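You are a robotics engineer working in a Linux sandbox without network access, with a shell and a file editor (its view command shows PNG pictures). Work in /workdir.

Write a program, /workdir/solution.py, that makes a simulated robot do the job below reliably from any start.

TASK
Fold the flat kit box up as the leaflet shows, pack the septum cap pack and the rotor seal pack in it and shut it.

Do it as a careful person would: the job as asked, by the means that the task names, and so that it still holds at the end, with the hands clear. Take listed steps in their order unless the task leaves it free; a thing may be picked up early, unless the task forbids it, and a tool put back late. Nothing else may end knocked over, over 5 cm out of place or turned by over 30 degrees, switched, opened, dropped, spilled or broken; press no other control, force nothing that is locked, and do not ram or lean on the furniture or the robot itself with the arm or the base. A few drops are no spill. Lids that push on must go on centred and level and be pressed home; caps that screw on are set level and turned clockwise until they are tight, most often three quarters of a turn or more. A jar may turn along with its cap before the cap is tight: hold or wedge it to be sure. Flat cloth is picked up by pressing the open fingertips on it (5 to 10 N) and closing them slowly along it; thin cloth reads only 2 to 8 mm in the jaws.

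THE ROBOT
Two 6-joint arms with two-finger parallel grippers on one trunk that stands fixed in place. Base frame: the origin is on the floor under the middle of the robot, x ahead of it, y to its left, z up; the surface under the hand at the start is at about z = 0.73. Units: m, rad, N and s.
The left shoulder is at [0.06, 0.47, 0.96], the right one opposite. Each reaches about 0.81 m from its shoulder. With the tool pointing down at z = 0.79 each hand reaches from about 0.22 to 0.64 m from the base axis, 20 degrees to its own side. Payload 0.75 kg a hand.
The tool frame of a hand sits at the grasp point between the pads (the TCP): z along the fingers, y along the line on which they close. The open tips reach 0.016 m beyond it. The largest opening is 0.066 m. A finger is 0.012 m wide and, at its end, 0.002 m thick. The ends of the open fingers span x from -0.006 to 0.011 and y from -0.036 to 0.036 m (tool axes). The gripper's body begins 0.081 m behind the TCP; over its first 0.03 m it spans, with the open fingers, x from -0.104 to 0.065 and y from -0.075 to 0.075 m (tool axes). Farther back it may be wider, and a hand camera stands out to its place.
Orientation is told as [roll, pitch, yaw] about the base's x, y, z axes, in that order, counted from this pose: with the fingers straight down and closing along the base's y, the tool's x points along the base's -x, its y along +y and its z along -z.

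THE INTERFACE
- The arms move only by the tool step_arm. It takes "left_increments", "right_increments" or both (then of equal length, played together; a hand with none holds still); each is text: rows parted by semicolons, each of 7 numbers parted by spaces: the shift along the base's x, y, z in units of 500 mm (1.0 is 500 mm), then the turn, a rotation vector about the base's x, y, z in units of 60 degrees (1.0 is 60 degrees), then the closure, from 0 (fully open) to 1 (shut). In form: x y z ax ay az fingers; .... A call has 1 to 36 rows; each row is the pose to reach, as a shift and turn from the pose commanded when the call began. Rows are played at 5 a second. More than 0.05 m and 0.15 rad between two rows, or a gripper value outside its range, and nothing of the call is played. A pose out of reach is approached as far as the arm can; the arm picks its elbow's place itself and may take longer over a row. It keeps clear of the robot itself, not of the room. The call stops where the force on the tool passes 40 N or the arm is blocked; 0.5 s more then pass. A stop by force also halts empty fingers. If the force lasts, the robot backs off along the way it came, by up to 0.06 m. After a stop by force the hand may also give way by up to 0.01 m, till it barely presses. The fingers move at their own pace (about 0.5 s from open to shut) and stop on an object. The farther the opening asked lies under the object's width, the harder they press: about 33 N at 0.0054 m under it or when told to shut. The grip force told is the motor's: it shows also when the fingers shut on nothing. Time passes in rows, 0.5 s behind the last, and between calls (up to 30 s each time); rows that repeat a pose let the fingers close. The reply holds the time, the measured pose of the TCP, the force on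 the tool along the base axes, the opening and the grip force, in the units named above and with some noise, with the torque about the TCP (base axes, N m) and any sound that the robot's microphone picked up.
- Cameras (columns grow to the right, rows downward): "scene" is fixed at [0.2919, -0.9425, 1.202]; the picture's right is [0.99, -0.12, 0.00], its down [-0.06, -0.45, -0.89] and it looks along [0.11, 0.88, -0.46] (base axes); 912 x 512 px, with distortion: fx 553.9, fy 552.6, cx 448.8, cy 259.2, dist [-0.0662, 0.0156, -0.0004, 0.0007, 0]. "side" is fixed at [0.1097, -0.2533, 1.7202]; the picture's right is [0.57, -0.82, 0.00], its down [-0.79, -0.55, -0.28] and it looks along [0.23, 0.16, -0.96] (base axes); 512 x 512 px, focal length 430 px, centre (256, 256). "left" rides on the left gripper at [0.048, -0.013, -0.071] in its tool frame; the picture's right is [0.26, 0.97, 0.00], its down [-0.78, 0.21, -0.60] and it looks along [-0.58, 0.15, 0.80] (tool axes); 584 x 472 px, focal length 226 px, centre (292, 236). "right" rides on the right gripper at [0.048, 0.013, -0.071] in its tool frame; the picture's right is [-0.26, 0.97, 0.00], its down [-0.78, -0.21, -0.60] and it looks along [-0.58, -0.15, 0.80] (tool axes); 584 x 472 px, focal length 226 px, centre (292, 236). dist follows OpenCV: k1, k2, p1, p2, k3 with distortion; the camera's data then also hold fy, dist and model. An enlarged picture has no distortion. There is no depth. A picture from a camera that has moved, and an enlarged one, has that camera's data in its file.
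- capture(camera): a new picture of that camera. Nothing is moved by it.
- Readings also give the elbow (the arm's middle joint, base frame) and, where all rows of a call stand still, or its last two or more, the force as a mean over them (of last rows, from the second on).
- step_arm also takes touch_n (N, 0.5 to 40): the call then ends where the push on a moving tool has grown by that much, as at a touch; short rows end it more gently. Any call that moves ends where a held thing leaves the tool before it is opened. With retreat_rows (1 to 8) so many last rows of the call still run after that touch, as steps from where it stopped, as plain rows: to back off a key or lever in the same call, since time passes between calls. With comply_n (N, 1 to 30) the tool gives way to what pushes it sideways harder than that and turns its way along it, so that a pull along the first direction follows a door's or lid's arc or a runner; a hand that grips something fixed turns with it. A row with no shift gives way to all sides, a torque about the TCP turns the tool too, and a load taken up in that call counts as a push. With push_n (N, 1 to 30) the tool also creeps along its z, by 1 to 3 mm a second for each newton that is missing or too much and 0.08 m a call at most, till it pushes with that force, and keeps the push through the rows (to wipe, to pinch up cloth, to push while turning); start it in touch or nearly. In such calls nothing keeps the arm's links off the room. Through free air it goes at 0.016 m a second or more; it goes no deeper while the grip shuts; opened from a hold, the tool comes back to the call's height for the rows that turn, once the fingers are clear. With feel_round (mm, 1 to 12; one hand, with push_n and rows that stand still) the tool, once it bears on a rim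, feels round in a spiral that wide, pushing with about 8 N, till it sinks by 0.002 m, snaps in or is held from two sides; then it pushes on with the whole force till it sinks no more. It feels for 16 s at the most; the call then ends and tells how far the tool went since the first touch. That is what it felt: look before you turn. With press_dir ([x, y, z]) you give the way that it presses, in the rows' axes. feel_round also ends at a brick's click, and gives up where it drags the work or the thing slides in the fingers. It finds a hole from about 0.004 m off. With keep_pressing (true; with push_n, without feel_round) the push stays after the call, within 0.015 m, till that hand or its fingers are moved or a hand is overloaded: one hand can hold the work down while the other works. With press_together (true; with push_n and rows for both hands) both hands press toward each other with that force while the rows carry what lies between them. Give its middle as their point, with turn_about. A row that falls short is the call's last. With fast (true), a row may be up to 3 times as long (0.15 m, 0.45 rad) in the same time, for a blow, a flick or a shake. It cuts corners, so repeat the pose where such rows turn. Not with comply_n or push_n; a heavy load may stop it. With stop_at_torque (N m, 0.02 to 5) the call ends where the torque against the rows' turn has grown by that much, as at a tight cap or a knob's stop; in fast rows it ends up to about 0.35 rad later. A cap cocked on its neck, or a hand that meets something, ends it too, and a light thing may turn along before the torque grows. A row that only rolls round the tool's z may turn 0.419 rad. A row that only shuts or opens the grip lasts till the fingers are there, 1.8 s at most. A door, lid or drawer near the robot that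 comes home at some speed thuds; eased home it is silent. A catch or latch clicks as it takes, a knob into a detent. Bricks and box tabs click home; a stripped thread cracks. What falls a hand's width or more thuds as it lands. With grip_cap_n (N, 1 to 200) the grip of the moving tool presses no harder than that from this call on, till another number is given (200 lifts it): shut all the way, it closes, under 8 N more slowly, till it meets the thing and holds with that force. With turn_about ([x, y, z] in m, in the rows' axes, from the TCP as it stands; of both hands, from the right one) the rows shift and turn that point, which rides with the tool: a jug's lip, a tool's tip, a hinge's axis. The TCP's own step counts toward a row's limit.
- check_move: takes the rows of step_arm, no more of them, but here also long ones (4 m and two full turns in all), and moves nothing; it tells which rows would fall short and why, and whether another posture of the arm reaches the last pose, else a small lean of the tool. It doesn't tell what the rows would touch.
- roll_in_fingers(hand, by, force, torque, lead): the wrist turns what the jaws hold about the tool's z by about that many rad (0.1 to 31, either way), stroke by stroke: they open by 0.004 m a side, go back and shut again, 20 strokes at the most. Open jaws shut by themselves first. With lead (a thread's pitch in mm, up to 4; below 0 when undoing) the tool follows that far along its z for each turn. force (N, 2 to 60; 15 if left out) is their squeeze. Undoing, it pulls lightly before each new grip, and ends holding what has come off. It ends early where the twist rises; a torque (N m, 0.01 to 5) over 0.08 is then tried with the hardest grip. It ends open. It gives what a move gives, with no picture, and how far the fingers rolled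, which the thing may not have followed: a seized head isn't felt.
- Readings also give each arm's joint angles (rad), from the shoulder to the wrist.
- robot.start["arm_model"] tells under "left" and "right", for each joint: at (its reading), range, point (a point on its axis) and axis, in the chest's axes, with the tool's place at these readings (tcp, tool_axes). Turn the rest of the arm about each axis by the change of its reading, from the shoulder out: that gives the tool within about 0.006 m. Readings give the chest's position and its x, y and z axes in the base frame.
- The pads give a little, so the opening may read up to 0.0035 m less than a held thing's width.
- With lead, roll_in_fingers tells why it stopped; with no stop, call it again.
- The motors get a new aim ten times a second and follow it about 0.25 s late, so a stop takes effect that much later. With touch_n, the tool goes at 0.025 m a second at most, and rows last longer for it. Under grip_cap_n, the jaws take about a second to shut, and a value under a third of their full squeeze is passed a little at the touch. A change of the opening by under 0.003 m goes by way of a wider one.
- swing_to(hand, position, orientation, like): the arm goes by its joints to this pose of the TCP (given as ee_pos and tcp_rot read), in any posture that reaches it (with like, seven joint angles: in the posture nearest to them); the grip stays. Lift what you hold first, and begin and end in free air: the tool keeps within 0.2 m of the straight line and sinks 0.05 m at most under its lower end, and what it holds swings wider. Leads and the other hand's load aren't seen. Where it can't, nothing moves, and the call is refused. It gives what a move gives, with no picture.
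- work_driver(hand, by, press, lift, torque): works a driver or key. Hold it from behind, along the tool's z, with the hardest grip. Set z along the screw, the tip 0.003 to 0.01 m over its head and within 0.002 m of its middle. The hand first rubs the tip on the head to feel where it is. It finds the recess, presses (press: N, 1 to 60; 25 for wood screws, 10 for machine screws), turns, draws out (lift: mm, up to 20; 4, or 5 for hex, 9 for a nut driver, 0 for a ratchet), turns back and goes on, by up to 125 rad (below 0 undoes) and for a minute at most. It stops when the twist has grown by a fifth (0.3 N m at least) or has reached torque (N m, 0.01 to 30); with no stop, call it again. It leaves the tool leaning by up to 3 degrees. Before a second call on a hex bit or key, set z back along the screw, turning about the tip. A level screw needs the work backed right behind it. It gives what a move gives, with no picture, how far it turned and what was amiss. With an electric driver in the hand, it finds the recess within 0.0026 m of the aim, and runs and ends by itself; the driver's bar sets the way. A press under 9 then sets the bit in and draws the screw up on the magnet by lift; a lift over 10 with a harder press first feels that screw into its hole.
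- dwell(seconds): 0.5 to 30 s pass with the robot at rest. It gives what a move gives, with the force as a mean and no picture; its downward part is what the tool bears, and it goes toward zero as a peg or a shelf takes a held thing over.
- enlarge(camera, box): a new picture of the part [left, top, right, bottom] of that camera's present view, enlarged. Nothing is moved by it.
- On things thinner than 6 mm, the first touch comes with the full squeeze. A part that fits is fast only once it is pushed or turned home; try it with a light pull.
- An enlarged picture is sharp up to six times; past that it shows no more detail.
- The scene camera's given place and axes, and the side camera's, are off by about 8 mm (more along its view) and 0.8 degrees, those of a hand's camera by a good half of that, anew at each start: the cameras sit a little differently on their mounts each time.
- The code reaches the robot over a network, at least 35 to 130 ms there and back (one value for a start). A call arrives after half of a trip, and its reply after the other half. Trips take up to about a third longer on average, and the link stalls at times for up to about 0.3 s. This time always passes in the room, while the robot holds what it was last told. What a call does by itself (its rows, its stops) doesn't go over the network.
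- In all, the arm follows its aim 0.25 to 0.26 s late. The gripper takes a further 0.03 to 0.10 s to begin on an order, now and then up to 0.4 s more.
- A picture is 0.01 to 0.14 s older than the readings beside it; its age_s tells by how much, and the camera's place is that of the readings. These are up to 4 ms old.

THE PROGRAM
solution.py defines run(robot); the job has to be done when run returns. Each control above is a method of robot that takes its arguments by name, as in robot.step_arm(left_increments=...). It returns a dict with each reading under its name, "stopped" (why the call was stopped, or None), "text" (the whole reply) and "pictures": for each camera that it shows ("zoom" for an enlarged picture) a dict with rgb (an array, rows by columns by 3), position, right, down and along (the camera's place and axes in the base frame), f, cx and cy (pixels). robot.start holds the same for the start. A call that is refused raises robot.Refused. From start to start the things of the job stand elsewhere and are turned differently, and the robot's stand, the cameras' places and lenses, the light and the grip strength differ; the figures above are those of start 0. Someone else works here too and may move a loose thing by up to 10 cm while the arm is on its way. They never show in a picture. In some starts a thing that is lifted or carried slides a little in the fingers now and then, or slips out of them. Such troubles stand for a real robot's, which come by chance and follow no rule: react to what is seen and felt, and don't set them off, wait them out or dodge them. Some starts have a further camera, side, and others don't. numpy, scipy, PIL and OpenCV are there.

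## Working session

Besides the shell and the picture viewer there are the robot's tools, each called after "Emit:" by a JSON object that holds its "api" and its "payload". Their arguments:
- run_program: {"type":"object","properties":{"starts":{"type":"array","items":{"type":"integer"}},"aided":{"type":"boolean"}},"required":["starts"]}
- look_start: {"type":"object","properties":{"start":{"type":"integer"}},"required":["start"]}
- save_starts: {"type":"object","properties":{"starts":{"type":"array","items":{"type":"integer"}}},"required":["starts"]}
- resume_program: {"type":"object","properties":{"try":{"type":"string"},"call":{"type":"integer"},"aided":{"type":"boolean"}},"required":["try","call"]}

Start 0 reads:
time_s: 0.0
left_ee_pos: [0.349, 0.0489, 1.028]
left_tcp_rot: [0.016, 0.01, -0.005]
left_contact_force: [-1.2, 1.7, -0.3]
left_torque: [-0.07, -0.05, -0.01]
left_gripper_width: 0.0661
left_grip_force: 0.1
left_joint angles: [0.969, 0.604, 0.0, 0.784, 0.0, 1.773, 0.963]
left_elbow: [0.1865, 0.2899, 1.1715]
right_ee_pos: [0.3857, -0.301, 1.0434]
right_tcp_rot: [-0.007, 0.012, 0.002]
right_contact_force: [-0.8, 0.6, 0.1]
right_torque: [-0.04, 0.0, 0.0]
right_gripper_width: 0.0659
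right_grip_force: 0.1
right_joint angles: [0.48, 0.037, 0.0, 1.581, 0.0, 1.538, 0.476]
right_elbow: [0.1183, -0.4388, 1.2634]
chest position: [-0.0001, 0.0, 0.96]
chest axes: [[1.0, -0.0002, 0.0], [0.0002, 1.0, 0.0], [0.0, 0.0, 1.0]]
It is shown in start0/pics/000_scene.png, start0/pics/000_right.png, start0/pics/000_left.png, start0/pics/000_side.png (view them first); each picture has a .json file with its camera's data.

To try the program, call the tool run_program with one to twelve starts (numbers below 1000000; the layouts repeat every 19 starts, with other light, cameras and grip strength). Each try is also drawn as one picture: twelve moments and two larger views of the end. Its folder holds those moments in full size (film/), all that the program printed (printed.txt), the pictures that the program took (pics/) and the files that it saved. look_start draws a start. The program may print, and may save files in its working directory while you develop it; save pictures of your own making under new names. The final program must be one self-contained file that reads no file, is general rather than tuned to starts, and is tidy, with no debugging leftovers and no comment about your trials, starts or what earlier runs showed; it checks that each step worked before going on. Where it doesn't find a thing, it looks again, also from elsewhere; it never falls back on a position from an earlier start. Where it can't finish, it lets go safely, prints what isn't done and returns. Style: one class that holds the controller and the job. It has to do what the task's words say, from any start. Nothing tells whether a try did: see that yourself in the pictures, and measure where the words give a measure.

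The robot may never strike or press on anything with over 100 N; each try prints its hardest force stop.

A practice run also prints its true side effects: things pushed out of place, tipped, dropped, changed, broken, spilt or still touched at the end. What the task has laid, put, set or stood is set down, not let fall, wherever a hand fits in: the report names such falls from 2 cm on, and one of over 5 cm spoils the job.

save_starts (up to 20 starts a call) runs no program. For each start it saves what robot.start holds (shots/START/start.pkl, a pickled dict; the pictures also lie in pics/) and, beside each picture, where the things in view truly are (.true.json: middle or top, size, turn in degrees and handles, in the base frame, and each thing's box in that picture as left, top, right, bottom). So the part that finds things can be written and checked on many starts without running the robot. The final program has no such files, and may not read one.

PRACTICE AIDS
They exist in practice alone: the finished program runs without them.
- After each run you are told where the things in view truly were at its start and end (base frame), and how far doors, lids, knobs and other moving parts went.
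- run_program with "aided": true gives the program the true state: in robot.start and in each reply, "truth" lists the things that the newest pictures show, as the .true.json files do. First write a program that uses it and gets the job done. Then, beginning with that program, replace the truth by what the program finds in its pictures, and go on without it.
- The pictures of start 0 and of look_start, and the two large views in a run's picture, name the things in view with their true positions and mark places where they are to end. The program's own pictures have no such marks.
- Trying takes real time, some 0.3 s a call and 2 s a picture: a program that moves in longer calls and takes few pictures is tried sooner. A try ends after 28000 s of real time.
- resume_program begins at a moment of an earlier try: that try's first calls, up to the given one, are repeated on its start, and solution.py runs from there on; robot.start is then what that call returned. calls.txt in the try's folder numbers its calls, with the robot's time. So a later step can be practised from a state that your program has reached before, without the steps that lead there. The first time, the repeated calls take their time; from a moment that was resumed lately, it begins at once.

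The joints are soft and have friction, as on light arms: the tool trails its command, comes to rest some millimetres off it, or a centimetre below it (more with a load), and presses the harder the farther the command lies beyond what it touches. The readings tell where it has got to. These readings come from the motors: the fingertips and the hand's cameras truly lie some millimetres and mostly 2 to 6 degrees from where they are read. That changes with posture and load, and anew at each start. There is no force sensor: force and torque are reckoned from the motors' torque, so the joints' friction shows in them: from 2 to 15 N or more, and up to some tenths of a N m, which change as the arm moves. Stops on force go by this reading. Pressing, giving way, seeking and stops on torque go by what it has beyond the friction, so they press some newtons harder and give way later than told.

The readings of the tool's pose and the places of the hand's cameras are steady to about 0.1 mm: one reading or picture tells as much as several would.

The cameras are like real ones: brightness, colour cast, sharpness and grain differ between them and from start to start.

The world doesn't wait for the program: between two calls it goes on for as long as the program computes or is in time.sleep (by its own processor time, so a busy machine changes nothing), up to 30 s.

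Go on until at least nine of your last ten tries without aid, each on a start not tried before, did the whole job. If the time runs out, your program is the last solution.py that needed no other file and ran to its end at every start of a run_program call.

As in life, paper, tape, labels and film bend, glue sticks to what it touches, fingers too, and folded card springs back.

```bash
cd /workdir; ls -laR . | head -100; nproc; free -g; python3 -V
```

```text
.:
total 16
drwxr-xr-x  4 agent agent 4096 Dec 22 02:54 .
drwxr-xr-x 22 root  root  4096 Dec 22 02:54 ..
drwxr-xr-x  2 agent agent 4096 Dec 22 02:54 pics
drwxr-xr-x  3 agent agent 4096 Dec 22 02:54 start0

./pics:
total 8
drwxr-xr-x 2 agent agent 4096 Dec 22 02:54 .
drwxr-xr-x 4 agent agent 4096 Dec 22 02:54 ..

./start0:
total 12
drwxr-xr-x 3 agent agent 4096 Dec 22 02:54 .
drwxr-xr-x 4 agent agent 4096 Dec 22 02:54 ..
drwxr-xr-x 2 agent agent 4096 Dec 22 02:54 pics

./start0/pics:
total 1820
drwxr-xr-x 2 agent agent   4096 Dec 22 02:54 .
drwxr-xr-x 3 agent agent   4096 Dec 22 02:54 ..
-rw-r--r-- 1 agent agent    197 Jan  1  1970 000_left.json
-rw-r--r-- 1 agent agent 390718 Jan  1  1970 000_left.png
-rw-r--r-- 1 agent agent    198 Jan  1  1970 000_right.json
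-rw-r--r-- 1 agent agent 390672 Jan  1  1970 000_right.png
-rw-r--r-- 1 agent agent    276 Jan  1  1970 000_scene.json
-rw-r--r-- 1 agent agent 638566 Jan  1  1970 000_scene.png
-rw-r--r-- 1 agent agent    199 Jan  1  1970 000_side.json
-rw-r--r-- 1 agent agent 412878 Jan  1  1970 000_side.png
2
               total        used        free      shared  buff/cache   available
Mem:               3           0           3           0           0           3
Swap:              0           0           0
Python 3.13.15
```

View /workdir/start0/pics/000_scene.png

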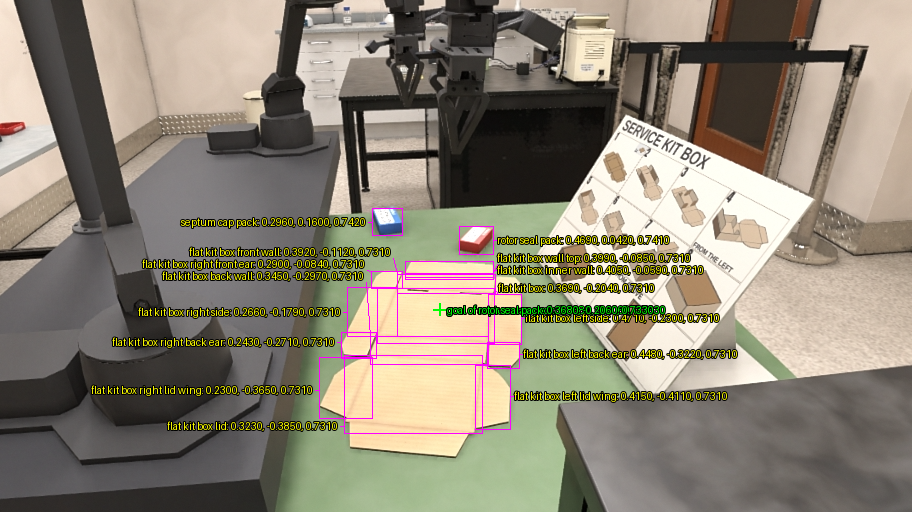

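View /workdir/start0/pics/000_right.png

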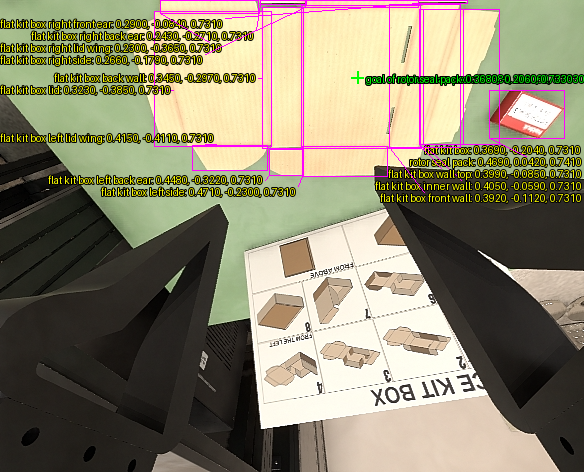

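View /workdir/start0/pics/000_left.png

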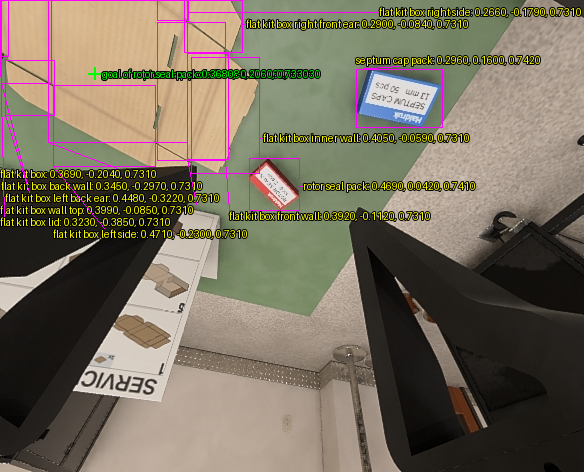

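View /workdir/start0/pics/000_side.png

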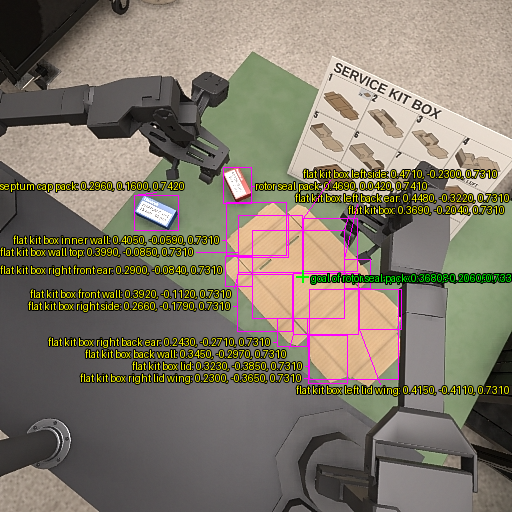

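Emit:
{"api": "save_starts", "payload": {"starts": [0,1,2,3,4,5,6,7,8,9,10,11,12,13,14,15,16,17,18]}}

```text
shots/0: start.pkl, pics/000_scene.true.json, pics/000_right.true.json, pics/000_left.true.json, pics/000_side.true.json
shots/1: start.pkl, pics/000_scene.true.json, pics/000_right.true.json, pics/000_left.true.json, pics/000_side.true.json
shots/2: start.pkl, pics/000_scene.true.json, pics/000_right.true.json, pics/000_left.true.json, pics/000_side.true.json
shots/3: start.pkl, pics/000_scene.true.json, pics/000_right.true.json, pics/000_left.true.json, pics/000_side.true.json
shots/4: start.pkl, pics/000_scene.true.json, pics/000_right.true.json, pics/000_left.true.json, pics/000_side.true.json
shots/5: start.pkl, pics/000_scene.true.json, pics/000_right.true.json, pics/000_left.true.json, pics/000_side.true.json
shots/6: start.pkl, pics/000_scene.true.json, pics/000_right.true.json, pics/000_left.true.json, pics/000_side.true.json
shots/7: start.pkl, pics/000_scene.true.json, pics/000_right.true.json, pics/000_left.true.json, pics/000_side.true.json
shots/8: start.pkl, pics/000_scene.true.json, pics/000_right.true.json, pics/000_left.true.json, pics/000_side.true.json
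shots/9: start.pkl, pics/000_scene.true.json, pics/000_right.true.json, pics/000_left.true.json, pics/000_side.true.json
shots/10: start.pkl, pics/000_scene.true.json, pics/000_right.true.json, pics/000_left.true.json, pics/000_side.true.json
shots/11: start.pkl, pics/000_scene.true.json, pics/000_right.true.json, pics/000_left.true.json, pics/000_side.true.json
shots/12: start.pkl, pics/000_scene.true.json, pics/000_right.true.json, pics/000_left.true.json, pics/000_side.true.json
shots/13: start.pkl, pics/000_scene.true.json, pics/000_right.true.json, pics/000_left.true.json, pics/000_side.true.json
shots/14: start.pkl, pics/000_scene.true.json, pics/000_right.true.json, pics/000_left.true.json, pics/000_side.true.json
shots/15: start.pkl, pics/000_scene.true.json, pics/000_right.true.json, pics/000_left.true.json, pics/000_side.true.json
shots/16: start.pkl, pics/000_scene.true.json, pics/000_right.true.json, pics/000_left.true.json, pics/000_side.true.json
shots/17: start.pkl, pics/000_scene.true.json, pics/000_right.true.json, pics/000_left.true.json, pics/000_side.true.json
shots/18: start.pkl, pics/000_scene.true.json, pics/000_right.true.json, pics/000_left.true.json, pics/000_side.true.json
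```

```bash
cd /workdir; cat start0/pics/*.json; python3 -c "import cv2, scipy, numpy; print(cv2.__version__, scipy.__version__, numpy.__version__)"; pip list 2>/dev/null
```

```text
{"position": [0.3014, 0.0358, 1.099], "right": [-0.2514, 0.9678, 0.0169], "down": [0.7833, 0.1932, 0.5909], "along": [0.5686, 0.1618, -0.8065], "f": 226.5, "cx": 292.0, "cy": 236.0, "age_s": 0.046}{"position": [0.339, -0.2881, 1.1155], "right": [0.2536, 0.9673, -0.0113], "down": [0.784, -0.1988, 0.5881], "along": [0.5666, -0.158, -0.8087], "f": 226.5, "cx": 292.0, "cy": 236.0, "age_s": 0.025}{"position": [0.2919, -0.9425, 1.202], "right": [0.9924, -0.1229, 0.0], "down": [-0.0561, -0.4536, -0.8894], "along": [0.1093, 0.8827, -0.457], "f": 553.9, "cx": 448.8, "cy": 259.2, "fy": 552.6, "dist": [-0.0662, 0.0156, -0.0004, 0.0007, 0], "model": "radial", "age_s": 0.021}{"position": [0.1097, -0.2533, 1.7202], "right": [0.5743, -0.8186, 0.0], "down": [-0.7857, -0.5512, -0.2808], "along": [0.2299, 0.1613, -0.9598], "f": 429.8, "cx": 256.0, "cy": 256.0, "age_s": 0.044}4.12.0 1.16.1 2.3.5
```

```bash
cd /workdir; ls shots/0 shots/0/pics; python3 -c "
import json,pickle
for t in json.load(open('shots/0/pics/000_scene.true.json')) if isinstance(json.load(open('shots/0/pics/000_scene.true.json')),list) else [json.load(open('shots/0/pics/000_scene.true.json'))]: print(t)
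d=pickle.load(open('shots/0/start.pkl','rb'))
for k,v in d.items():
    if k=='pictures':
        for c,p in v.items(): print(c,{a:(b.shape if a=='rgb' else b) for a,b in p.items()})
    else: print(k,':',v)
"
```

```text
shots/0:
pics
start.pkl

shots/0/pics:
000_left.json
000_left.png
000_left.true.json
000_right.json
000_right.png
000_right.true.json
000_scene.json
000_scene.png
000_scene.true.json
000_side.json
000_side.png
000_side.true.json
{'time_s': 0.0, 'things': [{'name': 'flat kit box', 'centre': [0.369, -0.204, 0.731], 'size': [0.163, 0.143, 0.003], 'yaw': 166.0, 'tilt': 0, 'foot_top_z': [0.73, 0.733], 'box': [377, 288, 494, 343]}, {'name': 'septum cap pack', 'centre': [0.296, 0.16, 0.742], 'size': [0.09, 0.048, 0.024], 'yaw': -82.0, 'tilt': 0, 'foot_top_z': [0.73, 0.754], 'box': [372, 208, 402, 235]}, {'name': 'flat kit box inside', 'top': [0.368, -0.206, 0.733], 'size': [0.136, 0.106], 'yaw': 166.0}, {'name': 'rotor seal pack', 'centre': [0.469, 0.042, 0.741], 'size': [0.078, 0.042, 0.022], 'yaw': -121.0, 'tilt': 0, 'foot_top_z': [0.73, 0.752], 'box': [459, 226, 493, 254]}, {'name': 'flat kit box back wall', 'centre': [0.345, -0.297, 0.731], 'moves': 'turns', 'axis': [-0.97, 0.24, 0.0], 'pivot': [0.351, -0.274, 0.731], 'now': -0.0, 'shut_open': [90.0, 0.0], 'box': [370, 336, 488, 364]}, {'name': 'flat kit box inner wall', 'centre': [0.405, -0.059, 0.731], 'handles': [[0.409, -0.044, 0.731]], 'moves': 'turns', 'axis': [0.97, -0.24, 0.0], 'pivot': [0.4, -0.082, 0.731], 'now': 0.0, 'shut_open': [90.0, 0.0], 'box': [405, 261, 493, 277]}, {'name': 'flat kit box left back ear', 'centre': [0.448, -0.322, 0.731], 'handles': [[0.433, -0.34, 0.731]], 'moves': 'turns', 'axis': [-0.97, 0.24, 0.0], 'pivot': [0.455, -0.296, 0.731], 'now': 0.0, 'shut_open': [90.0, 0.0],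 'box': [487, 342, 519, 368]}, {'name': 'flat kit box right front ear', 'centre': [0.29, -0.084, 0.731], 'handles': [[0.3, -0.063, 0.731]], 'moves': 'turns', 'axis': [0.97, -0.24, 0.0], 'pivot': [0.282, -0.112, 0.731], 'now': -0.0, 'shut_open': [90.0, 0.0], 'box': [371, 271, 402, 288]}, {'name': 'flat kit box wall top', 'centre': [0.399, -0.085, 0.731], 'moves': 'turns', 'axis': [0.97, -0.24, 0.0], 'pivot': [0.398, -0.088, 0.731], 'now': -0.0, 'shut_open': [90.0, 0.0], 'box': [405, 273, 493, 279]}, {'name': 'flat kit box lid', 'centre': [0.323, -0.385, 0.731], 'moves': 'turns', 'axis': [-0.97, 0.24, 0.0], 'pivot': [0.339, -0.32, 0.731], 'now': -0.0, 'shut_open': [90.0, 0.0], 'box': [344, 355, 482, 433]}, {'name': 'flat kit box left side', 'centre': [0.471, -0.23, 0.731], 'moves': 'turns', 'axis': [-0.24, -0.97, 0.0], 'pivot': [0.448, -0.224, 0.731], 'now': -0.0, 'shut_open': [90.0, 0.0], 'box': [488, 294, 521, 344]}, {'name': 'flat kit box left lid wing', 'centre': [0.415, -0.411, 0.731], 'handles': [[0.425, -0.425, 0.731]], 'moves': 'turns', 'axis': [-0.24, -0.97, 0.0], 'pivot': [0.398, -0.404, 0.731], 'now': 0.0, 'shut_open': [90.0, 0.0], 'box': [475, 365, 510, 429]}, {'name': 'flat kit box front wall', 'centre': [0.392, -0.112, 0.731], 'moves': 'turns', 'axis': [0.97, -0.24, 0.0], 'pivot': [0.386, -0.135, 0.731], 'now': -0.0, 'shut_open': [90.0, 0.0], 'box': [397, 274, 495, 293]}, {'name': 'flat kit box right back ear', 'centre': [0.243, -0.271, 0.731], 'handles': [[0.242, -0.292, 0.731]], 'moves': 'turns', 'axis': [-0.97, 0.24, 0.0], 'pivot': [0.249, -0.245, 0.731], 'now': 0.0, 'shut_open': [90.0, 0.0], 'box': [341, 332, 376, 358]}, {'name': 'flat kit box right lid wing', 'centre': [0.23, -0.365, 0.731], 'handles': [[0.214, -0.372, 0.731]], 'moves': 'turns', 'axis':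 [0.24, 0.97, 0.0], 'pivot': [0.249, -0.366, 0.731], 'now': 0.0, 'shut_open': [90.0, 0.0], 'box': [319, 357, 372, 418]}, {'name': 'flat kit box right side', 'centre': [0.266, -0.179, 0.731], 'moves': 'turns', 'axis': [0.24, 0.97, 0.0], 'pivot': [0.29, -0.185, 0.731], 'now': -0.0, 'shut_open': [90.0, 0.0], 'box': [347, 287, 397, 336]}]}
stopped : None
text : time_s: 0.0
left_ee_pos: [0.349, 0.0489, 1.028]
left_tcp_rot: [0.016, 0.01, -0.005]
left_contact_force: [-1.2, 1.7, -0.3]
left_torque: [-0.07, -0.05, -0.01]
left_gripper_width: 0.0661
left_grip_force: 0.1
left_joint angles: [0.969, 0.604, 0.0, 0.784, 0.0, 1.773, 0.963]
left_elbow: [0.1865, 0.2899, 1.1715]
right_ee_pos: [0.3857, -0.301, 1.0434]
right_tcp_rot: [-0.007, 0.012, 0.002]
right_contact_force: [-0.8, 0.6, 0.1]
right_torque: [-0.04, 0.0, 0.0]
right_gripper_width: 0.0659
right_grip_force: 0.1
right_joint angles: [0.48, 0.037, 0.0, 1.581, 0.0, 1.538, 0.476]
right_elbow: [0.1183, -0.4388, 1.2634]
chest position: [-0.0001, 0.0, 0.96]
chest axes: [[1.0, -0.0002, 0.0], [0.0002, 1.0, 0.0], [0.0, 0.0, 1.0]]
time_s : 0.0
left_ee_pos : [0.349, 0.0489, 1.028]
left_tcp_rot : [0.016, 0.01, -0.005]
left_contact_force : [-1.2, 1.7, -0.3]
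left_torque : [-0.07, -0.05, -0.01]
left_gripper_width : 0.0661
left_grip_force : 0.1
left_joint angles : [0.969, 0.604, 0.0, 0.784, 0.0, 1.773, 0.963]
left_elbow : [0.1865, 0.2899, 1.1715]
right_ee_pos : [0.3857, -0.301, 1.0434]
right_tcp_rot : [-0.007, 0.012, 0.002]
right_contact_force : [-0.8, 0.6, 0.1]
right_torque : [-0.04, 0.0, 0.0]
right_gripper_width : 0.0659
right_grip_force : 0.1
right_joint angles : [0.48, 0.037, 0.0, 1.581, 0.0, 1.538, 0.476]
right_elbow : [0.1183, -0.4388, 1.2634]
chest position : [-0.0001, 0.0, 0.96]
chest axes : [[1.0, -0.0002, 0.0], [0.0002, 1.0, 0.0], [0.0, 0.0, 1.0]]
scene {'position': array([ 0.2919, -0.9425,  1.202 ]), 'right': array([ 0.9924, -0.1229,  0.    ]), 'down': array([-0.0561, -0.4536, -0.8894]), 'along': array([ 0.1093,  0.8827, -0.457 ]), 'f': 553.9, 'cx': 448.8, 'cy': 259.2, 'fy': 552.6, 'dist': array([-0.0662,  0.0156, -0.0004,  0.0007,  0.    ]), 'model': 'radial', 'age_s': 0.021, 'rgb': (512, 912, 3)}
right {'position': array([ 0.339 , -0.2881,  1.1155]), 'right': array([ 0.2536,  0.9673, -0.0113]), 'down': array([ 0.784 , -0.1988,  0.5881]), 'along': array([ 0.5666, -0.158 , -0.8087]), 'f': 226.5, 'cx': 292.0, 'cy': 236.0, 'age_s': 0.025, 'rgb': (472, 584, 3)}
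left {'position': array([0.3014, 0.0358, 1.099 ]), 'right': array([-0.2514,  0.9678,  0.0169]), 'down': array([0.7833, 0.1932, 0.5909]), 'along': array([ 0.5686,  0.1618, -0.8065]), 'f': 226.5, 'cx': 292.0, 'cy': 236.0, 'age_s': 0.046, 'rgb': (472, 584, 3)}
side {'position': array([ 0.1097, -0.2533,  1.7202]), 'right': array([ 0.5743, -0.8186,  0.    ]), 'down': array([-0.7857, -0.5512, -0.2808]), 'along': array([ 0.2299,  0.1613, -0.9598]), 'f': 429.8, 'cx': 256.0, 'cy': 256.0, 'age_s': 0.044, 'rgb': (512, 512, 3)}
arm_model : {'left': {'at': [0.96936, 0.60406, 0.0, 0.7833, 0.0007, 1.77291, 0.96395], 'range': [[-3.05433, 3.05433], [-1.81514, 1.22173], [0.0, 0.0], [0.03491, 3.10669], [-3.05433, 3.05433], [-1.8326, 2.19911], [-3.05433, 3.05433]], 'point': [[0.06, 0.47, -0.048], [0.06, 0.47, 0.0], [0.06, 0.47, 0.0], [0.1842, 0.2891, 0.2131], [0.2954, 0.127, 0.2496], [0.3511, 0.0459, 0.2678], [0.3499, 0.0475, 0.1631]], 'axis': [[0.0, 0.0, -1.0], [0.8245, 0.5659, 0.0], [0.0, 0.0, 0.0], [0.8245, 0.5659, 0.0], [-0.5564, 0.8106, -0.1824], [0.8245, 0.5658, -0.0006], [0.0111, -0.0151, 0.9998]], 'slides': [False, False, False, False, False, False, False], 'tcp': [0.3489, 0.0489, 0.0681], 'tool_axes': [[-0.9999, 0.0046, 0.0104], [0.0048, 0.9999, 0.015], [-0.0103, 0.0151, -0.9998]]}, 'right': {'at': [0.47909, 0.03665, 0.0, 1.58214, -0.0007, 1.53833, 0.47647], 'range': [[-3.05433, 3.05433], [-1.81514, 1.22173], [0.0, 0.0], [0.03491, 3.10669], [-3.05433, 3.05433], [-1.8326, 2.19911], [-3.05433, 3.05433]], 'point': [[0.06, -0.47, -0.048], [0.06, -0.47, 0.0], [0.06, -0.47, 0.0], [0.1226, -0.4375, 0.2976], [0.2999, -0.3454, 0.288], [0.3885, -0.2993, 0.2832], [0.3871, -0.3002, 0.1785]], 'axis': [[0.0, 0.0, 1.0], [-0.461, 0.8874, 0.0], [0.0, 0.0, 0.0], [-0.461, 0.8874, 0.0], [0.8864, 0.4605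, -0.048], [-0.461, 0.8874, -0.0007], [-0.0135, -0.0078, -0.9999]], 'slides': [False, False, False, False, False, False, False], 'tcp': [0.3859, -0.3009, 0.0835], 'tool_axes': [[-0.9999, -0.0019, 0.0127], [-0.002, 1.0, -0.0078], [-0.0127, -0.0078, -0.9999]]}}
```

```bash
cd /workdir; mkdir -p tmp; python3 -c "
import cv2,numpy as np
ims=[cv2.resize(cv2.imread(f'shots/{i}/pics/000_scene.png'),(608,341),interpolation=cv2.INTER_AREA) for i in range(19)]
for i,im in enumerate(ims): cv2.putText(im,str(i),(5,25),0,1,(0,0,255),2)
ims.append(ims[0]*0)
ims.append(ims[0]*0)
cv2.imwrite('tmp/a.png',np.vstack([np.hstack(ims[r*3:r*3+3]) for r in range(4)]))
cv2.imwrite('tmp/b.png',np.vstack([np.hstack(ims[r*3:r*3+3]) for r in range(4,7)]))
"
```

```text
(no output)
```

View /workdir/tmp/a.png

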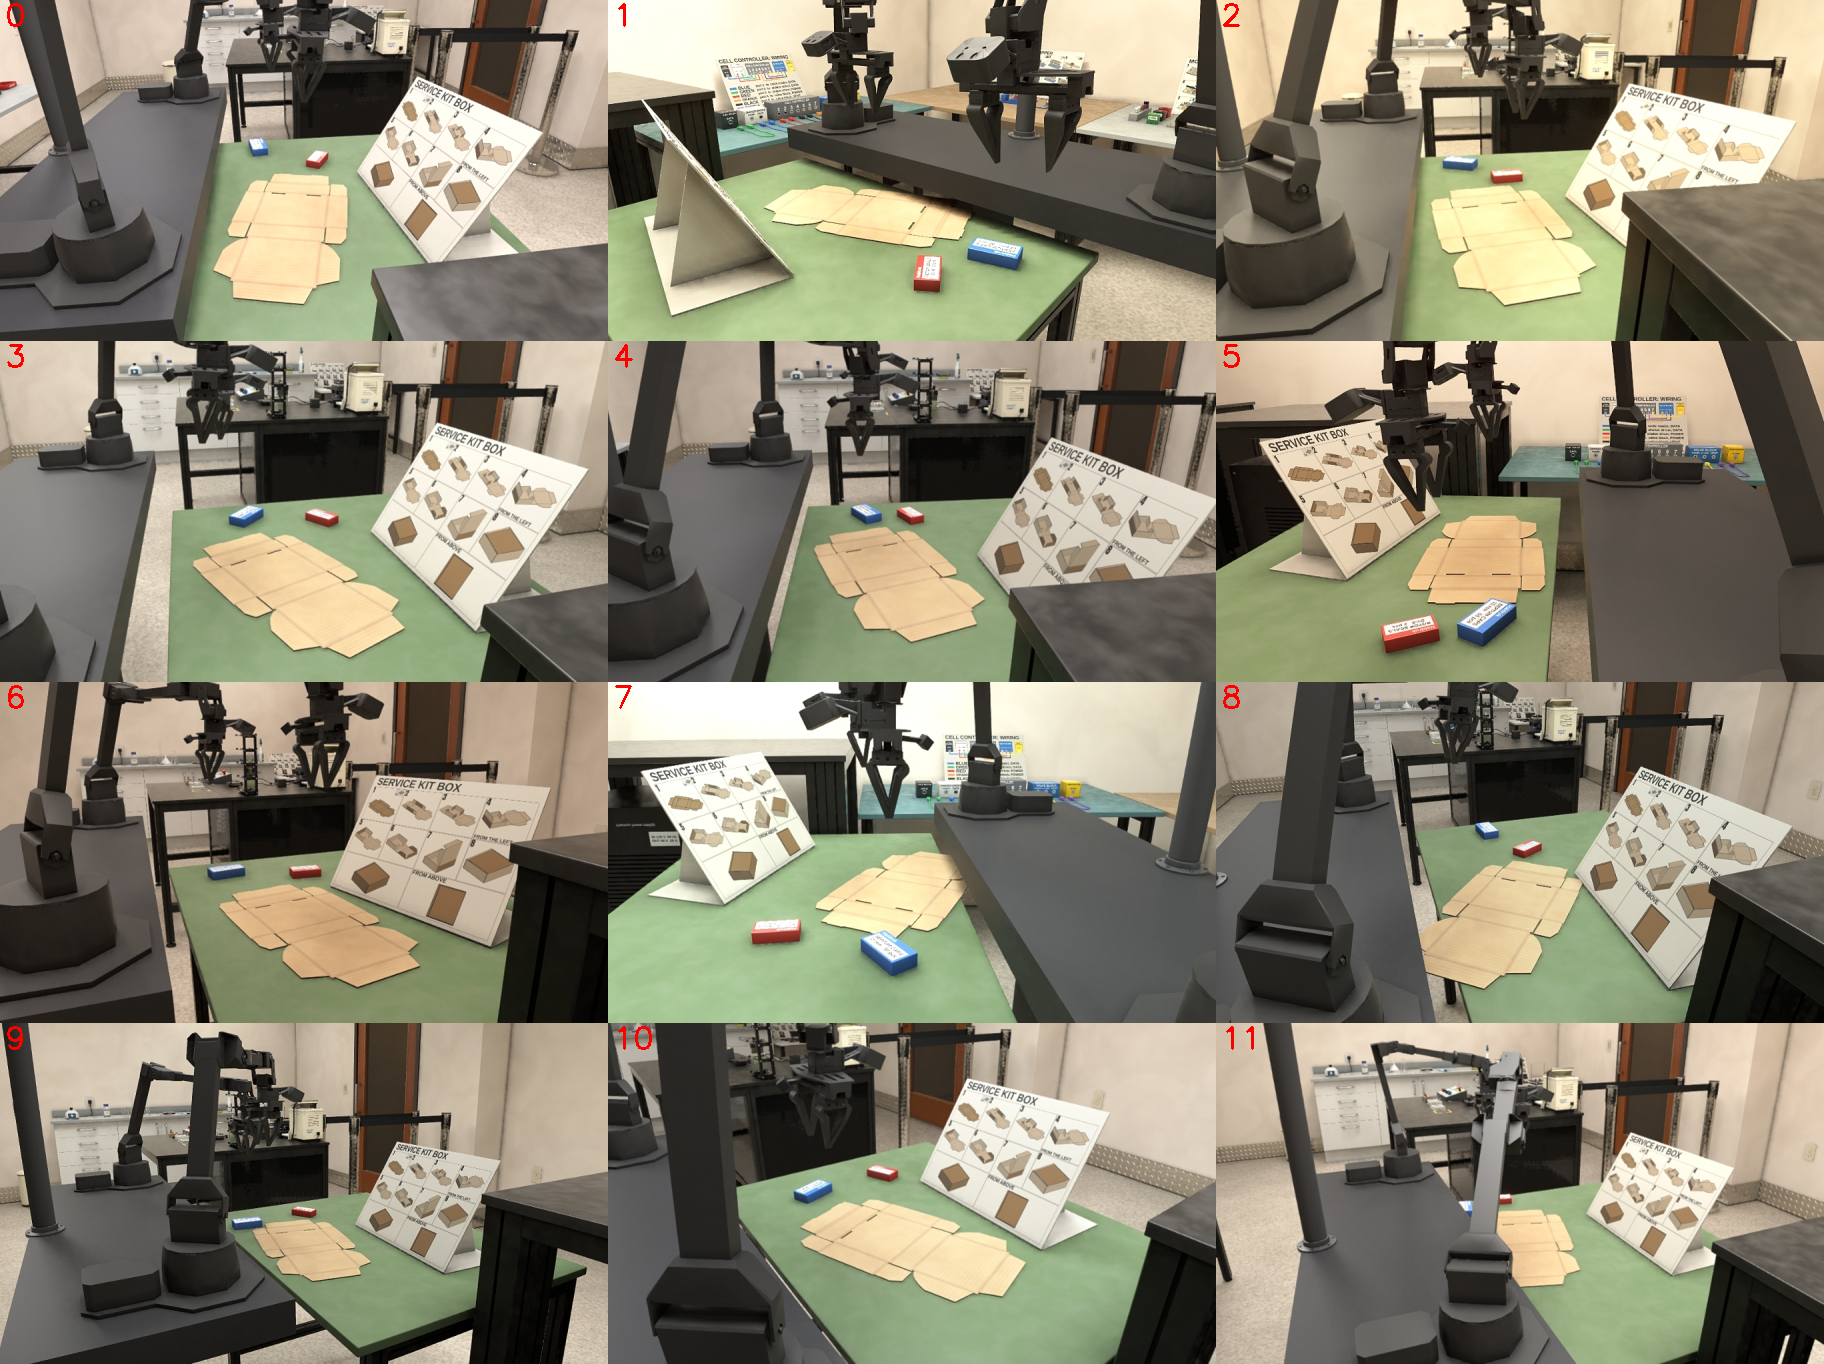

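View /workdir/tmp/b.png

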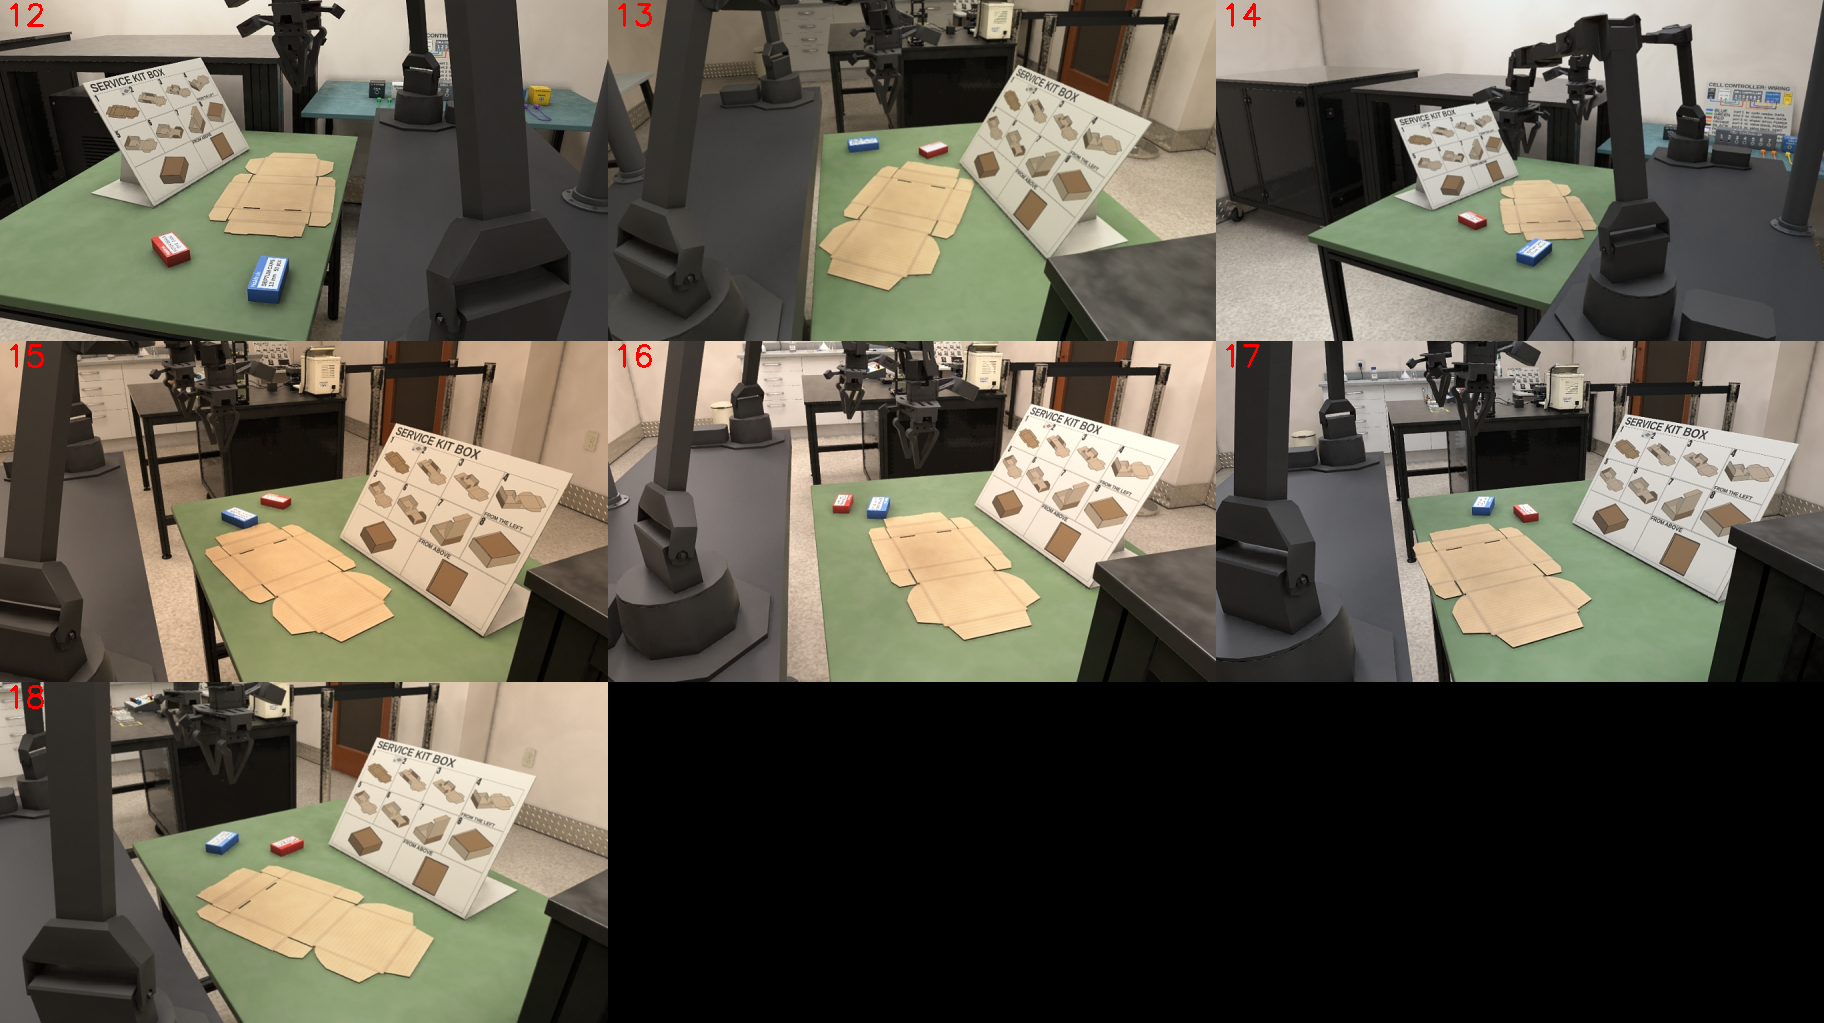

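```bash
cd /workdir; python3 -c "
import json,pickle,numpy as np
for i in range(19):
    T={}
    for c in ['scene','side','left','right']:
        for t in json.load(open(f'shots/{i}/pics/000_{c}.true.json'))['things']: T[t['name']]=t
    d=pickle.load(open(f'shots/{i}/start.pkl','rb'))
    f=lambda n:(T[n]['centre'],T[n]['yaw'],T[n]['size']) if n in T else None
    print(i,f('flat kit box'),f('septum cap pack'),f('rotor seal pack'),d['left_ee_pos'],d['right_ee_pos'],d['chest position'], len(T))
print(T.keys())
"
```

```text
0 ([0.369, -0.204, 0.731], 166.0, [0.163, 0.143, 0.003]) ([0.296, 0.16, 0.742], -82.0, [0.09, 0.048, 0.024]) ([0.469, 0.042, 0.741], -121.0, [0.078, 0.042, 0.022]) [0.349, 0.0489, 1.028] [0.3857, -0.301, 1.0434] [-0.0001, 0.0, 0.96] 16
1 ([0.268, -0.072, 0.731], -156.0, [0.163, 0.143, 0.003]) ([0.282, 0.207, 0.742], -74.0, [0.09, 0.048, 0.024]) ([0.413, 0.157, 0.741], -144.0, [0.078, 0.042, 0.022]) [0.4505, 0.3233, 0.9898] [0.3446, -0.0722, 0.9907] [-0.0001, -0.0001, 0.9601] 16
2 ([0.344, -0.124, 0.731], -174.0, [0.163, 0.143, 0.003]) ([0.287, 0.228, 0.742], -24.0, [0.09, 0.048, 0.024]) ([0.401, 0.102, 0.741], 4.0, [0.078, 0.042, 0.022]) [0.339, 0.0988, 1.0211] [0.389, -0.1474, 0.9701] [-0.0001, 0.0001, 0.96] 16
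3 ([0.435, -0.11, 0.731], -158.0, [0.163, 0.143, 0.003]) ([0.421, 0.172, 0.742], -133.0, [0.09, 0.048, 0.024]) ([0.609, 0.12, 0.741], -55.0, [0.078, 0.042, 0.022]) [0.3654, 0.2019, 0.9629] [0.3175, -0.1539, 1.0287] [-0.0001, -0.0001, 0.96] 16
4 ([0.373, -0.091, 0.731], -164.0, [0.163, 0.143, 0.003]) ([0.349, 0.176, 0.742], -64.0, [0.09, 0.048, 0.024]) ([0.469, 0.15, 0.741], 113.0, [0.078, 0.042, 0.022]) [0.3521, 0.2246, 1.0278] [0.3375, -0.1003, 0.9906] [0.0, -0.0, 0.9599] 16
5 ([0.384, -0.14, 0.731], -175.0, [0.163, 0.143, 0.003]) ([0.327, 0.1, 0.742], 64.0, [0.09, 0.048, 0.024]) ([0.436, 0.144, 0.741], 30.0, [0.078, 0.042, 0.022]) [0.3947, 0.1328, 0.9559] [0.3697, -0.1928, 0.9915] [0.0, 0.0001, 0.9599] 16
6 ([0.45, -0.219, 0.731], -172.0, [0.163, 0.143, 0.003]) ([0.371, 0.101, 0.742], 8.0, [0.09, 0.048, 0.024]) ([0.567, 0.024, 0.741], 174.0, [0.078, 0.042, 0.022]) [0.3399, 0.0939, 1.0015] [0.4586, -0.3206, 1.0148] [0.0002, -0.0, 0.96] 16
7 ([0.314, -0.146, 0.731], 153.0, [0.163, 0.143, 0.003]) ([0.339, 0.104, 0.742], 122.0, [0.09, 0.048, 0.024]) ([0.528, 0.025, 0.741], 5.0, [0.078, 0.042, 0.022]) [0.3363, 0.1062, 0.9813] [0.3851, -0.2404, 1.0035] [0.0, -0.0, 0.96] 16
8 ([0.406, -0.063, 0.731], 140.0, [0.163, 0.143, 0.003]) ([0.445, 0.341, 0.742], 94.0, [0.09, 0.048, 0.024]) ([0.517, 0.163, 0.741], 29.0, [0.078, 0.042, 0.022]) [0.3619, 0.2084, 1.0486] [0.2847, -0.0425, 1.0514] [-0.0001, 0.0001, 0.9601] 16
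9 ([0.457, -0.093, 0.731], 169.0, [0.163, 0.143, 0.003]) ([0.358, 0.098, 0.742], -7.0, [0.09, 0.048, 0.024]) ([0.581, 0.123, 0.741], 123.0, [0.078, 0.042, 0.022]) [0.3866, 0.1566, 0.9763] [0.3323, -0.1182, 1.0386] [0.0, -0.0001, 0.96] 16
10 ([0.459, -0.098, 0.731], -159.0, [0.163, 0.143, 0.003]) ([0.424, 0.173, 0.742], -160.0, [0.09, 0.048, 0.024]) ([0.634, 0.172, 0.741], -68.0, [0.078, 0.042, 0.022]) [0.3206, 0.7218, 1.0288] [0.3232, -0.1419, 0.994] [0.0, 0.0001, 0.96] 16
11 ([0.357, 0.07, 0.731], 164.0, [0.163, 0.143, 0.003]) ([0.233, 0.299, 0.742], -103.0, [0.09, 0.048, 0.024]) ([0.373, 0.338, 0.741], 168.0, [0.078, 0.042, 0.022]) [0.358, 0.4533, 1.0047] [0.2879, 0.0129, 1.0404] [0.0001, -0.0001, 0.9601] 16
12 ([0.377, -0.137, 0.731], -176.0, [0.163, 0.143, 0.003]) ([0.311, 0.181, 0.742], -87.0, [0.09, 0.048, 0.024]) ([0.507, 0.129, 0.741], -42.0, [0.078, 0.042, 0.022]) [0.2777, 0.0774, 1.0521] [0.3258, -0.1347, 0.9927] [-0.0001, -0.0001, 0.9601] 16
13 ([0.404, -0.046, 0.731], 150.0, [0.163, 0.143, 0.003]) ([0.307, 0.26, 0.742], 5.0, [0.09, 0.048, 0.024]) ([0.509, 0.184, 0.741], 24.0, [0.078, 0.042, 0.022]) [0.3564, 0.308, 0.983] [0.3419, -0.0815, 0.9893] [0.0, 0.0, 0.9601] 16
14 ([0.41, -0.068, 0.731], -149.0, [0.163, 0.143, 0.003]) ([0.336, 0.181, 0.742], -97.0, [0.09, 0.048, 0.024]) ([0.566, 0.088, 0.741], 160.0, [0.078, 0.042, 0.022]) [0.3781, 0.1764, 0.9897] [0.3295, -0.1254, 1.0163] [0.0001, -0.0002, 0.96] 16
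15 ([0.457, -0.07, 0.731], -169.0, [0.163, 0.143, 0.003]) ([0.431, 0.152, 0.742], 116.0, [0.09, 0.048, 0.024]) ([0.559, 0.223, 0.741], -54.0, [0.078, 0.042, 0.022]) [0.3159, 0.1578, 1.0387] [0.3431, -0.0829, 1.0157] [0.0, -0.0001, 0.9599] 16
16 ([0.486, -0.168, 0.731], -177.0, [0.163, 0.143, 0.003]) ([0.399, 0.053, 0.742], -108.0, [0.09, 0.048, 0.024]) ([0.312, 0.101, 0.741], -106.0, [0.078, 0.042, 0.022]) [0.3399, 0.0925, 0.9877] [0.4222, -0.2188, 0.9626] [-0.0, 0.0001, 0.9601] 16
17 ([0.353, -0.066, 0.731], -174.0, [0.163, 0.143, 0.003]) ([0.425, 0.221, 0.742], -114.0, [0.09, 0.048, 0.024]) ([0.517, 0.133, 0.741], 91.0, [0.078, 0.042, 0.022]) [0.3144, 0.162, 1.0414] [0.3273, -0.1315, 1.0244] [0.0001, -0.0, 0.96] 16
18 ([0.43, -0.132, 0.731], -155.0, [0.163, 0.143, 0.003]) ([0.432, 0.195, 0.742], -142.0, [0.09, 0.048, 0.024]) ([0.567, 0.091, 0.741], -169.0, [0.078, 0.042, 0.022]) [0.3646, 0.2023, 1.0244] [0.332, -0.1188, 1.0252] [0.0, -0.0, 0.96] 16
dict_keys(['flat kit box', 'septum cap pack', 'flat kit box inside', 'rotor seal pack', 'flat kit box right front ear', 'flat kit box right side', 'flat kit box front wall', 'flat kit box wall top', 'flat kit box inner wall', 'flat kit box right back ear', 'flat kit box back wall', 'flat kit box left front ear', 'flat kit box left side', 'flat kit box left back ear', 'flat kit box right lid wing', 'flat kit box lid'])
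```

```bash
cd /workdir; cat > solution.py <<'EOF'
import numpy as np, pickle
from PIL import Image
def run(robot):
    print([a for a in dir(robot) if not a.startswith('_')])
    for n,(c,b) in enumerate([("side",[290,50,510,270]),("side",[200,180,420,400]),("right",[230,200,500,440]),("right",[240,270,380,410]),("right",[340,250,480,390]),("scene",[540,100,830,400])]):
        r=robot.enlarge(camera=c,box=b)
        print(r['text'][:300], {k:(v if k!='rgb' else v.shape) for k,v in r['pictures']['zoom'].items()})
    print(robot.start.get('truth'))
EOF
```

```text
(no output)
```

Emit:
{"api": "run_program", "payload": {"starts": [0], "aided": true}}

```text
start 0: the program ran to its end; ended at 0 s after 6 calls; force stops 0; side effects: none; picture: runs/002_start0/film.png
truly, at the start (base frame, m): flat kit box middle [0.369, -0.204, 0.731], turned 166.0 degrees; septum cap pack middle [0.296, 0.16, 0.742], turned -82.0 degrees; flat kit box inside top [0.368, -0.206, 0.733], turned 166.0 degrees; rotor seal pack middle [0.469, 0.042, 0.741], turned -121.0 degrees; flat kit box back wall middle [0.345, -0.297, 0.731], turned to -0.0 degrees (shut 90.0, open 0.0); flat kit box inner wall middle [0.405, -0.059, 0.731], turned to 0.0 degrees (shut 90.0, open 0.0); flat kit box left back ear middle [0.448, -0.322, 0.731], turned to 0.0 degrees (shut 90.0, open 0.0); flat kit box right front ear middle [0.29, -0.084, 0.731], turned to -0.0 degrees (shut 90.0, open 0.0); flat kit box wall top middle [0.399, -0.085, 0.731], turned to -0.0 degrees (shut 90.0, open 0.0); flat kit box lid middle [0.323, -0.385, 0.731], turned to -0.0 degrees (shut 90.0, open 0.0); flat kit box left side middle [0.471, -0.23, 0.731], turned to -0.0 degrees (shut 90.0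, open 0.0); flat kit box left lid wing middle [0.415, -0.411, 0.731], turned to 0.0 degrees (shut 90.0, open 0.0); flat kit box front wall middle [0.392, -0.112, 0.731], turned to -0.0 degrees (shut 90.0, open 0.0); flat kit box right back ear middle [0.243, -0.271, 0.731], turned to 0.0 degrees (shut 90.0, open 0.0); flat kit box right lid wing middle [0.23, -0.365, 0.731], turned to 0.0 degrees (shut 90.0, open 0.0); flat kit box right side middle [0.266, -0.179, 0.731], turned to -0.0 degrees (shut 90.0, open 0.0)
truly, at the end (base frame, m): flat kit box middle [0.369, -0.204, 0.731], turned 166.0 degrees; septum cap pack middle [0.296, 0.16, 0.742], turned -82.0 degrees; flat kit box inside top [0.368, -0.206, 0.733], turned 166.0 degrees; rotor seal pack middle [0.469, 0.042, 0.741], turned -121.0 degrees; flat kit box back wall middle [0.345, -0.297, 0.731], turned to -0.0 degrees (shut 90.0, open 0.0); flat kit box inner wall middle [0.405, -0.059, 0.731], turned to 0.0 degrees (shut 90.0, open 0.0); flat kit box left back ear middle [0.448, -0.322, 0.731], turned to 0.0 degrees (shut 90.0, open 0.0); flat kit box right front ear middle [0.29, -0.084, 0.731], turned to -0.0 degrees (shut 90.0, open 0.0); flat kit box wall top middle [0.399, -0.085, 0.731], turned to -0.0 degrees (shut 90.0, open 0.0); flat kit box lid middle [0.323, -0.385, 0.731], turned to -0.0 degrees (shut 90.0, open 0.0); flat kit box left side middle [0.471, -0.23, 0.731], turned to -0.0 degrees (shut 90.0, open 0.0); flat kit box left lid wing middle [0.415, -0.411, 0.731], turned to 0.0 degrees (shut 90.0, open 0.0); flat kit box front wall middle [0.392, -0.112, 0.731], turned to -0.0 degrees (shut 90.0, open 0.0); flat kit box right back ear middle [0.243, -0.271, 0.731], turned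 to 0.0 degrees (shut 90.0, open 0.0); flat kit box right lid wing middle [0.23, -0.365, 0.731], turned to 0.0 degrees (shut 90.0, open 0.0); flat kit box right side middle [0.266, -0.179, 0.731], turned to -0.0 degrees (shut 90.0, open 0.0)
truly, parts that move: flat kit box back wall turns from 90 (shut) to 0 (open) degrees: -0 at the start, -0 to -0 on the way, -0 at the end; flat kit box inner wall turns from 90 (shut) to 0 (open) degrees: 0 at the start, 0 to 0 on the way, 0 at the end; flat kit box left back ear turns from 90 (shut) to 0 (open) degrees: 0 at the start, 0 to 0 on the way, 0 at the end; flat kit box right front ear turns from 90 (shut) to 0 (open) degrees: -0 at the start, -0 to -0 on the way, -0 at the end; flat kit box wall top turns from 90 (shut) to 0 (open) degrees: -0 at the start, -0 to -0 on the way, -0 at the end; flat kit box lid turns from 90 (shut) to 0 (open) degrees: -0 at the start, -0 to -0 on the way, -0 at the end; flat kit box left side turns from 90 (shut) to 0 (open) degrees: -0 at the start, -0 to -0 on the way, -0 at the end; flat kit box left lid wing turns from 90 (shut) to 0 (open) degrees: 0 at the start, 0 to 0 on the way, 0 at the end
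 [0.73, 0.752]}, {'name': 'flat kit box back wall', 'centre': [0.345, -0.297, 0.731], 'moves': 'turns', 'axis': [-0.97, 0.24, 0.0], 'pivot': [0.351, -0.274, 0.731], 'now': -0.0, 'shut_open': [90.0, 0.0]}, {'name': 'flat kit box inner wall', 'centre': [0.405, -0.059, 0.731], 'handles': [[0.409, -0.044, 0.731]], 'moves': 'turns', 'axis': [0.97, -0.24, 0.0], 'pivot': [0.4, -0.082, 0.731], 'now': 0.0, 'shut_open': [90.0, 0.0]}, {'name': 'flat kit box left back ear', 'centre': [0.448, -0.322, 0.731], 'handles': [[0.433, -0.34, 0.731]], 'moves': 'turns', 'axis': [-0.97, 0.24, 0.0], 'pivot': [0.455, -0.296, 0.731], 'now': 0.0, 'shut_open': [90.0, 0.0]}, {'name': 'flat kit box right front ear', 'centre': [0.29, -0.084, 0.731], 'handles': [[0.3, -0.063, 0.731]], 'moves': 'turns', 'axis': [0.97, -0.24, 0.0], 'pivot': [0.282, -0.112, 0.731], 'now': -0.0, 'shut_open': [90.0, 0.0]}, {'name': 'flat kit box wall top', 'centre': [0.399, -0.085, 0.731], 'moves': 'turns', 'axis': [0.97, -0.24, 0.0], 'pivot': [0.398, -0.088, 0.731], 'now': -0.0, 'shut_open': [90.0, 0.0]}, {'name': 'flat kit box lid', 'centre': [0.323, -0.385, 0.731], 'moves': 'turns', 'axis': [-0.97, 0.24, 0.0], 'pivot': [0.339, -0.32, 0.731], 'now': -0.0, 'shut_open': [90.0, 0.0]}, {'name': 'flat kit box left side', 'centre': [0.471, -0.23, 0.731], 'moves': 'turns', 'axis': [-0.24, -0.97, 0.0], 'pivot': [0.448, -0.224, 0.731], 'now': -0.0, 'shut_open': [90.0, 0.0]}, {'name': 'flat kit box left lid wing', 'centre': [0.415, -0.411, 0.731], 'handles': [[0.425, -0.425, 0.731]], 'moves': 'turns', 'axis': [-0.24, -0.97, 0.0], 'pivot': [0.398, -0.404, 0.731], 'now': 0.0, 'shut_open': [90.0, 0.0]}, {'name': 'flat kit box front wall', 'centre': [0.392, -0.112, 0.731], 'moves': 'turns', 'axis': [0.97, -0.24, 0.0], 'pivot': [0.386,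 -0.135, 0.731], 'now': -0.0, 'shut_open': [90.0, 0.0]}, {'name': 'flat kit box right back ear', 'centre': [0.243, -0.271, 0.731], 'handles': [[0.242, -0.292, 0.731]], 'moves': 'turns', 'axis': [-0.97, 0.24, 0.0], 'pivot': [0.249, -0.245, 0.731], 'now': 0.0, 'shut_open': [90.0, 0.0]}, {'name': 'flat kit box right lid wing', 'centre': [0.23, -0.365, 0.731], 'handles': [[0.214, -0.372, 0.731]], 'moves': 'turns', 'axis': [0.24, 0.97, 0.0], 'pivot': [0.249, -0.366, 0.731], 'now': 0.0, 'shut_open': [90.0, 0.0]}, {'name': 'flat kit box right side', 'centre': [0.266, -0.179, 0.731], 'moves': 'turns', 'axis': [0.24, 0.97, 0.0], 'pivot': [0.29, -0.185, 0.731], 'now': -0.0, 'shut_open': [90.0, 0.0]}]
```

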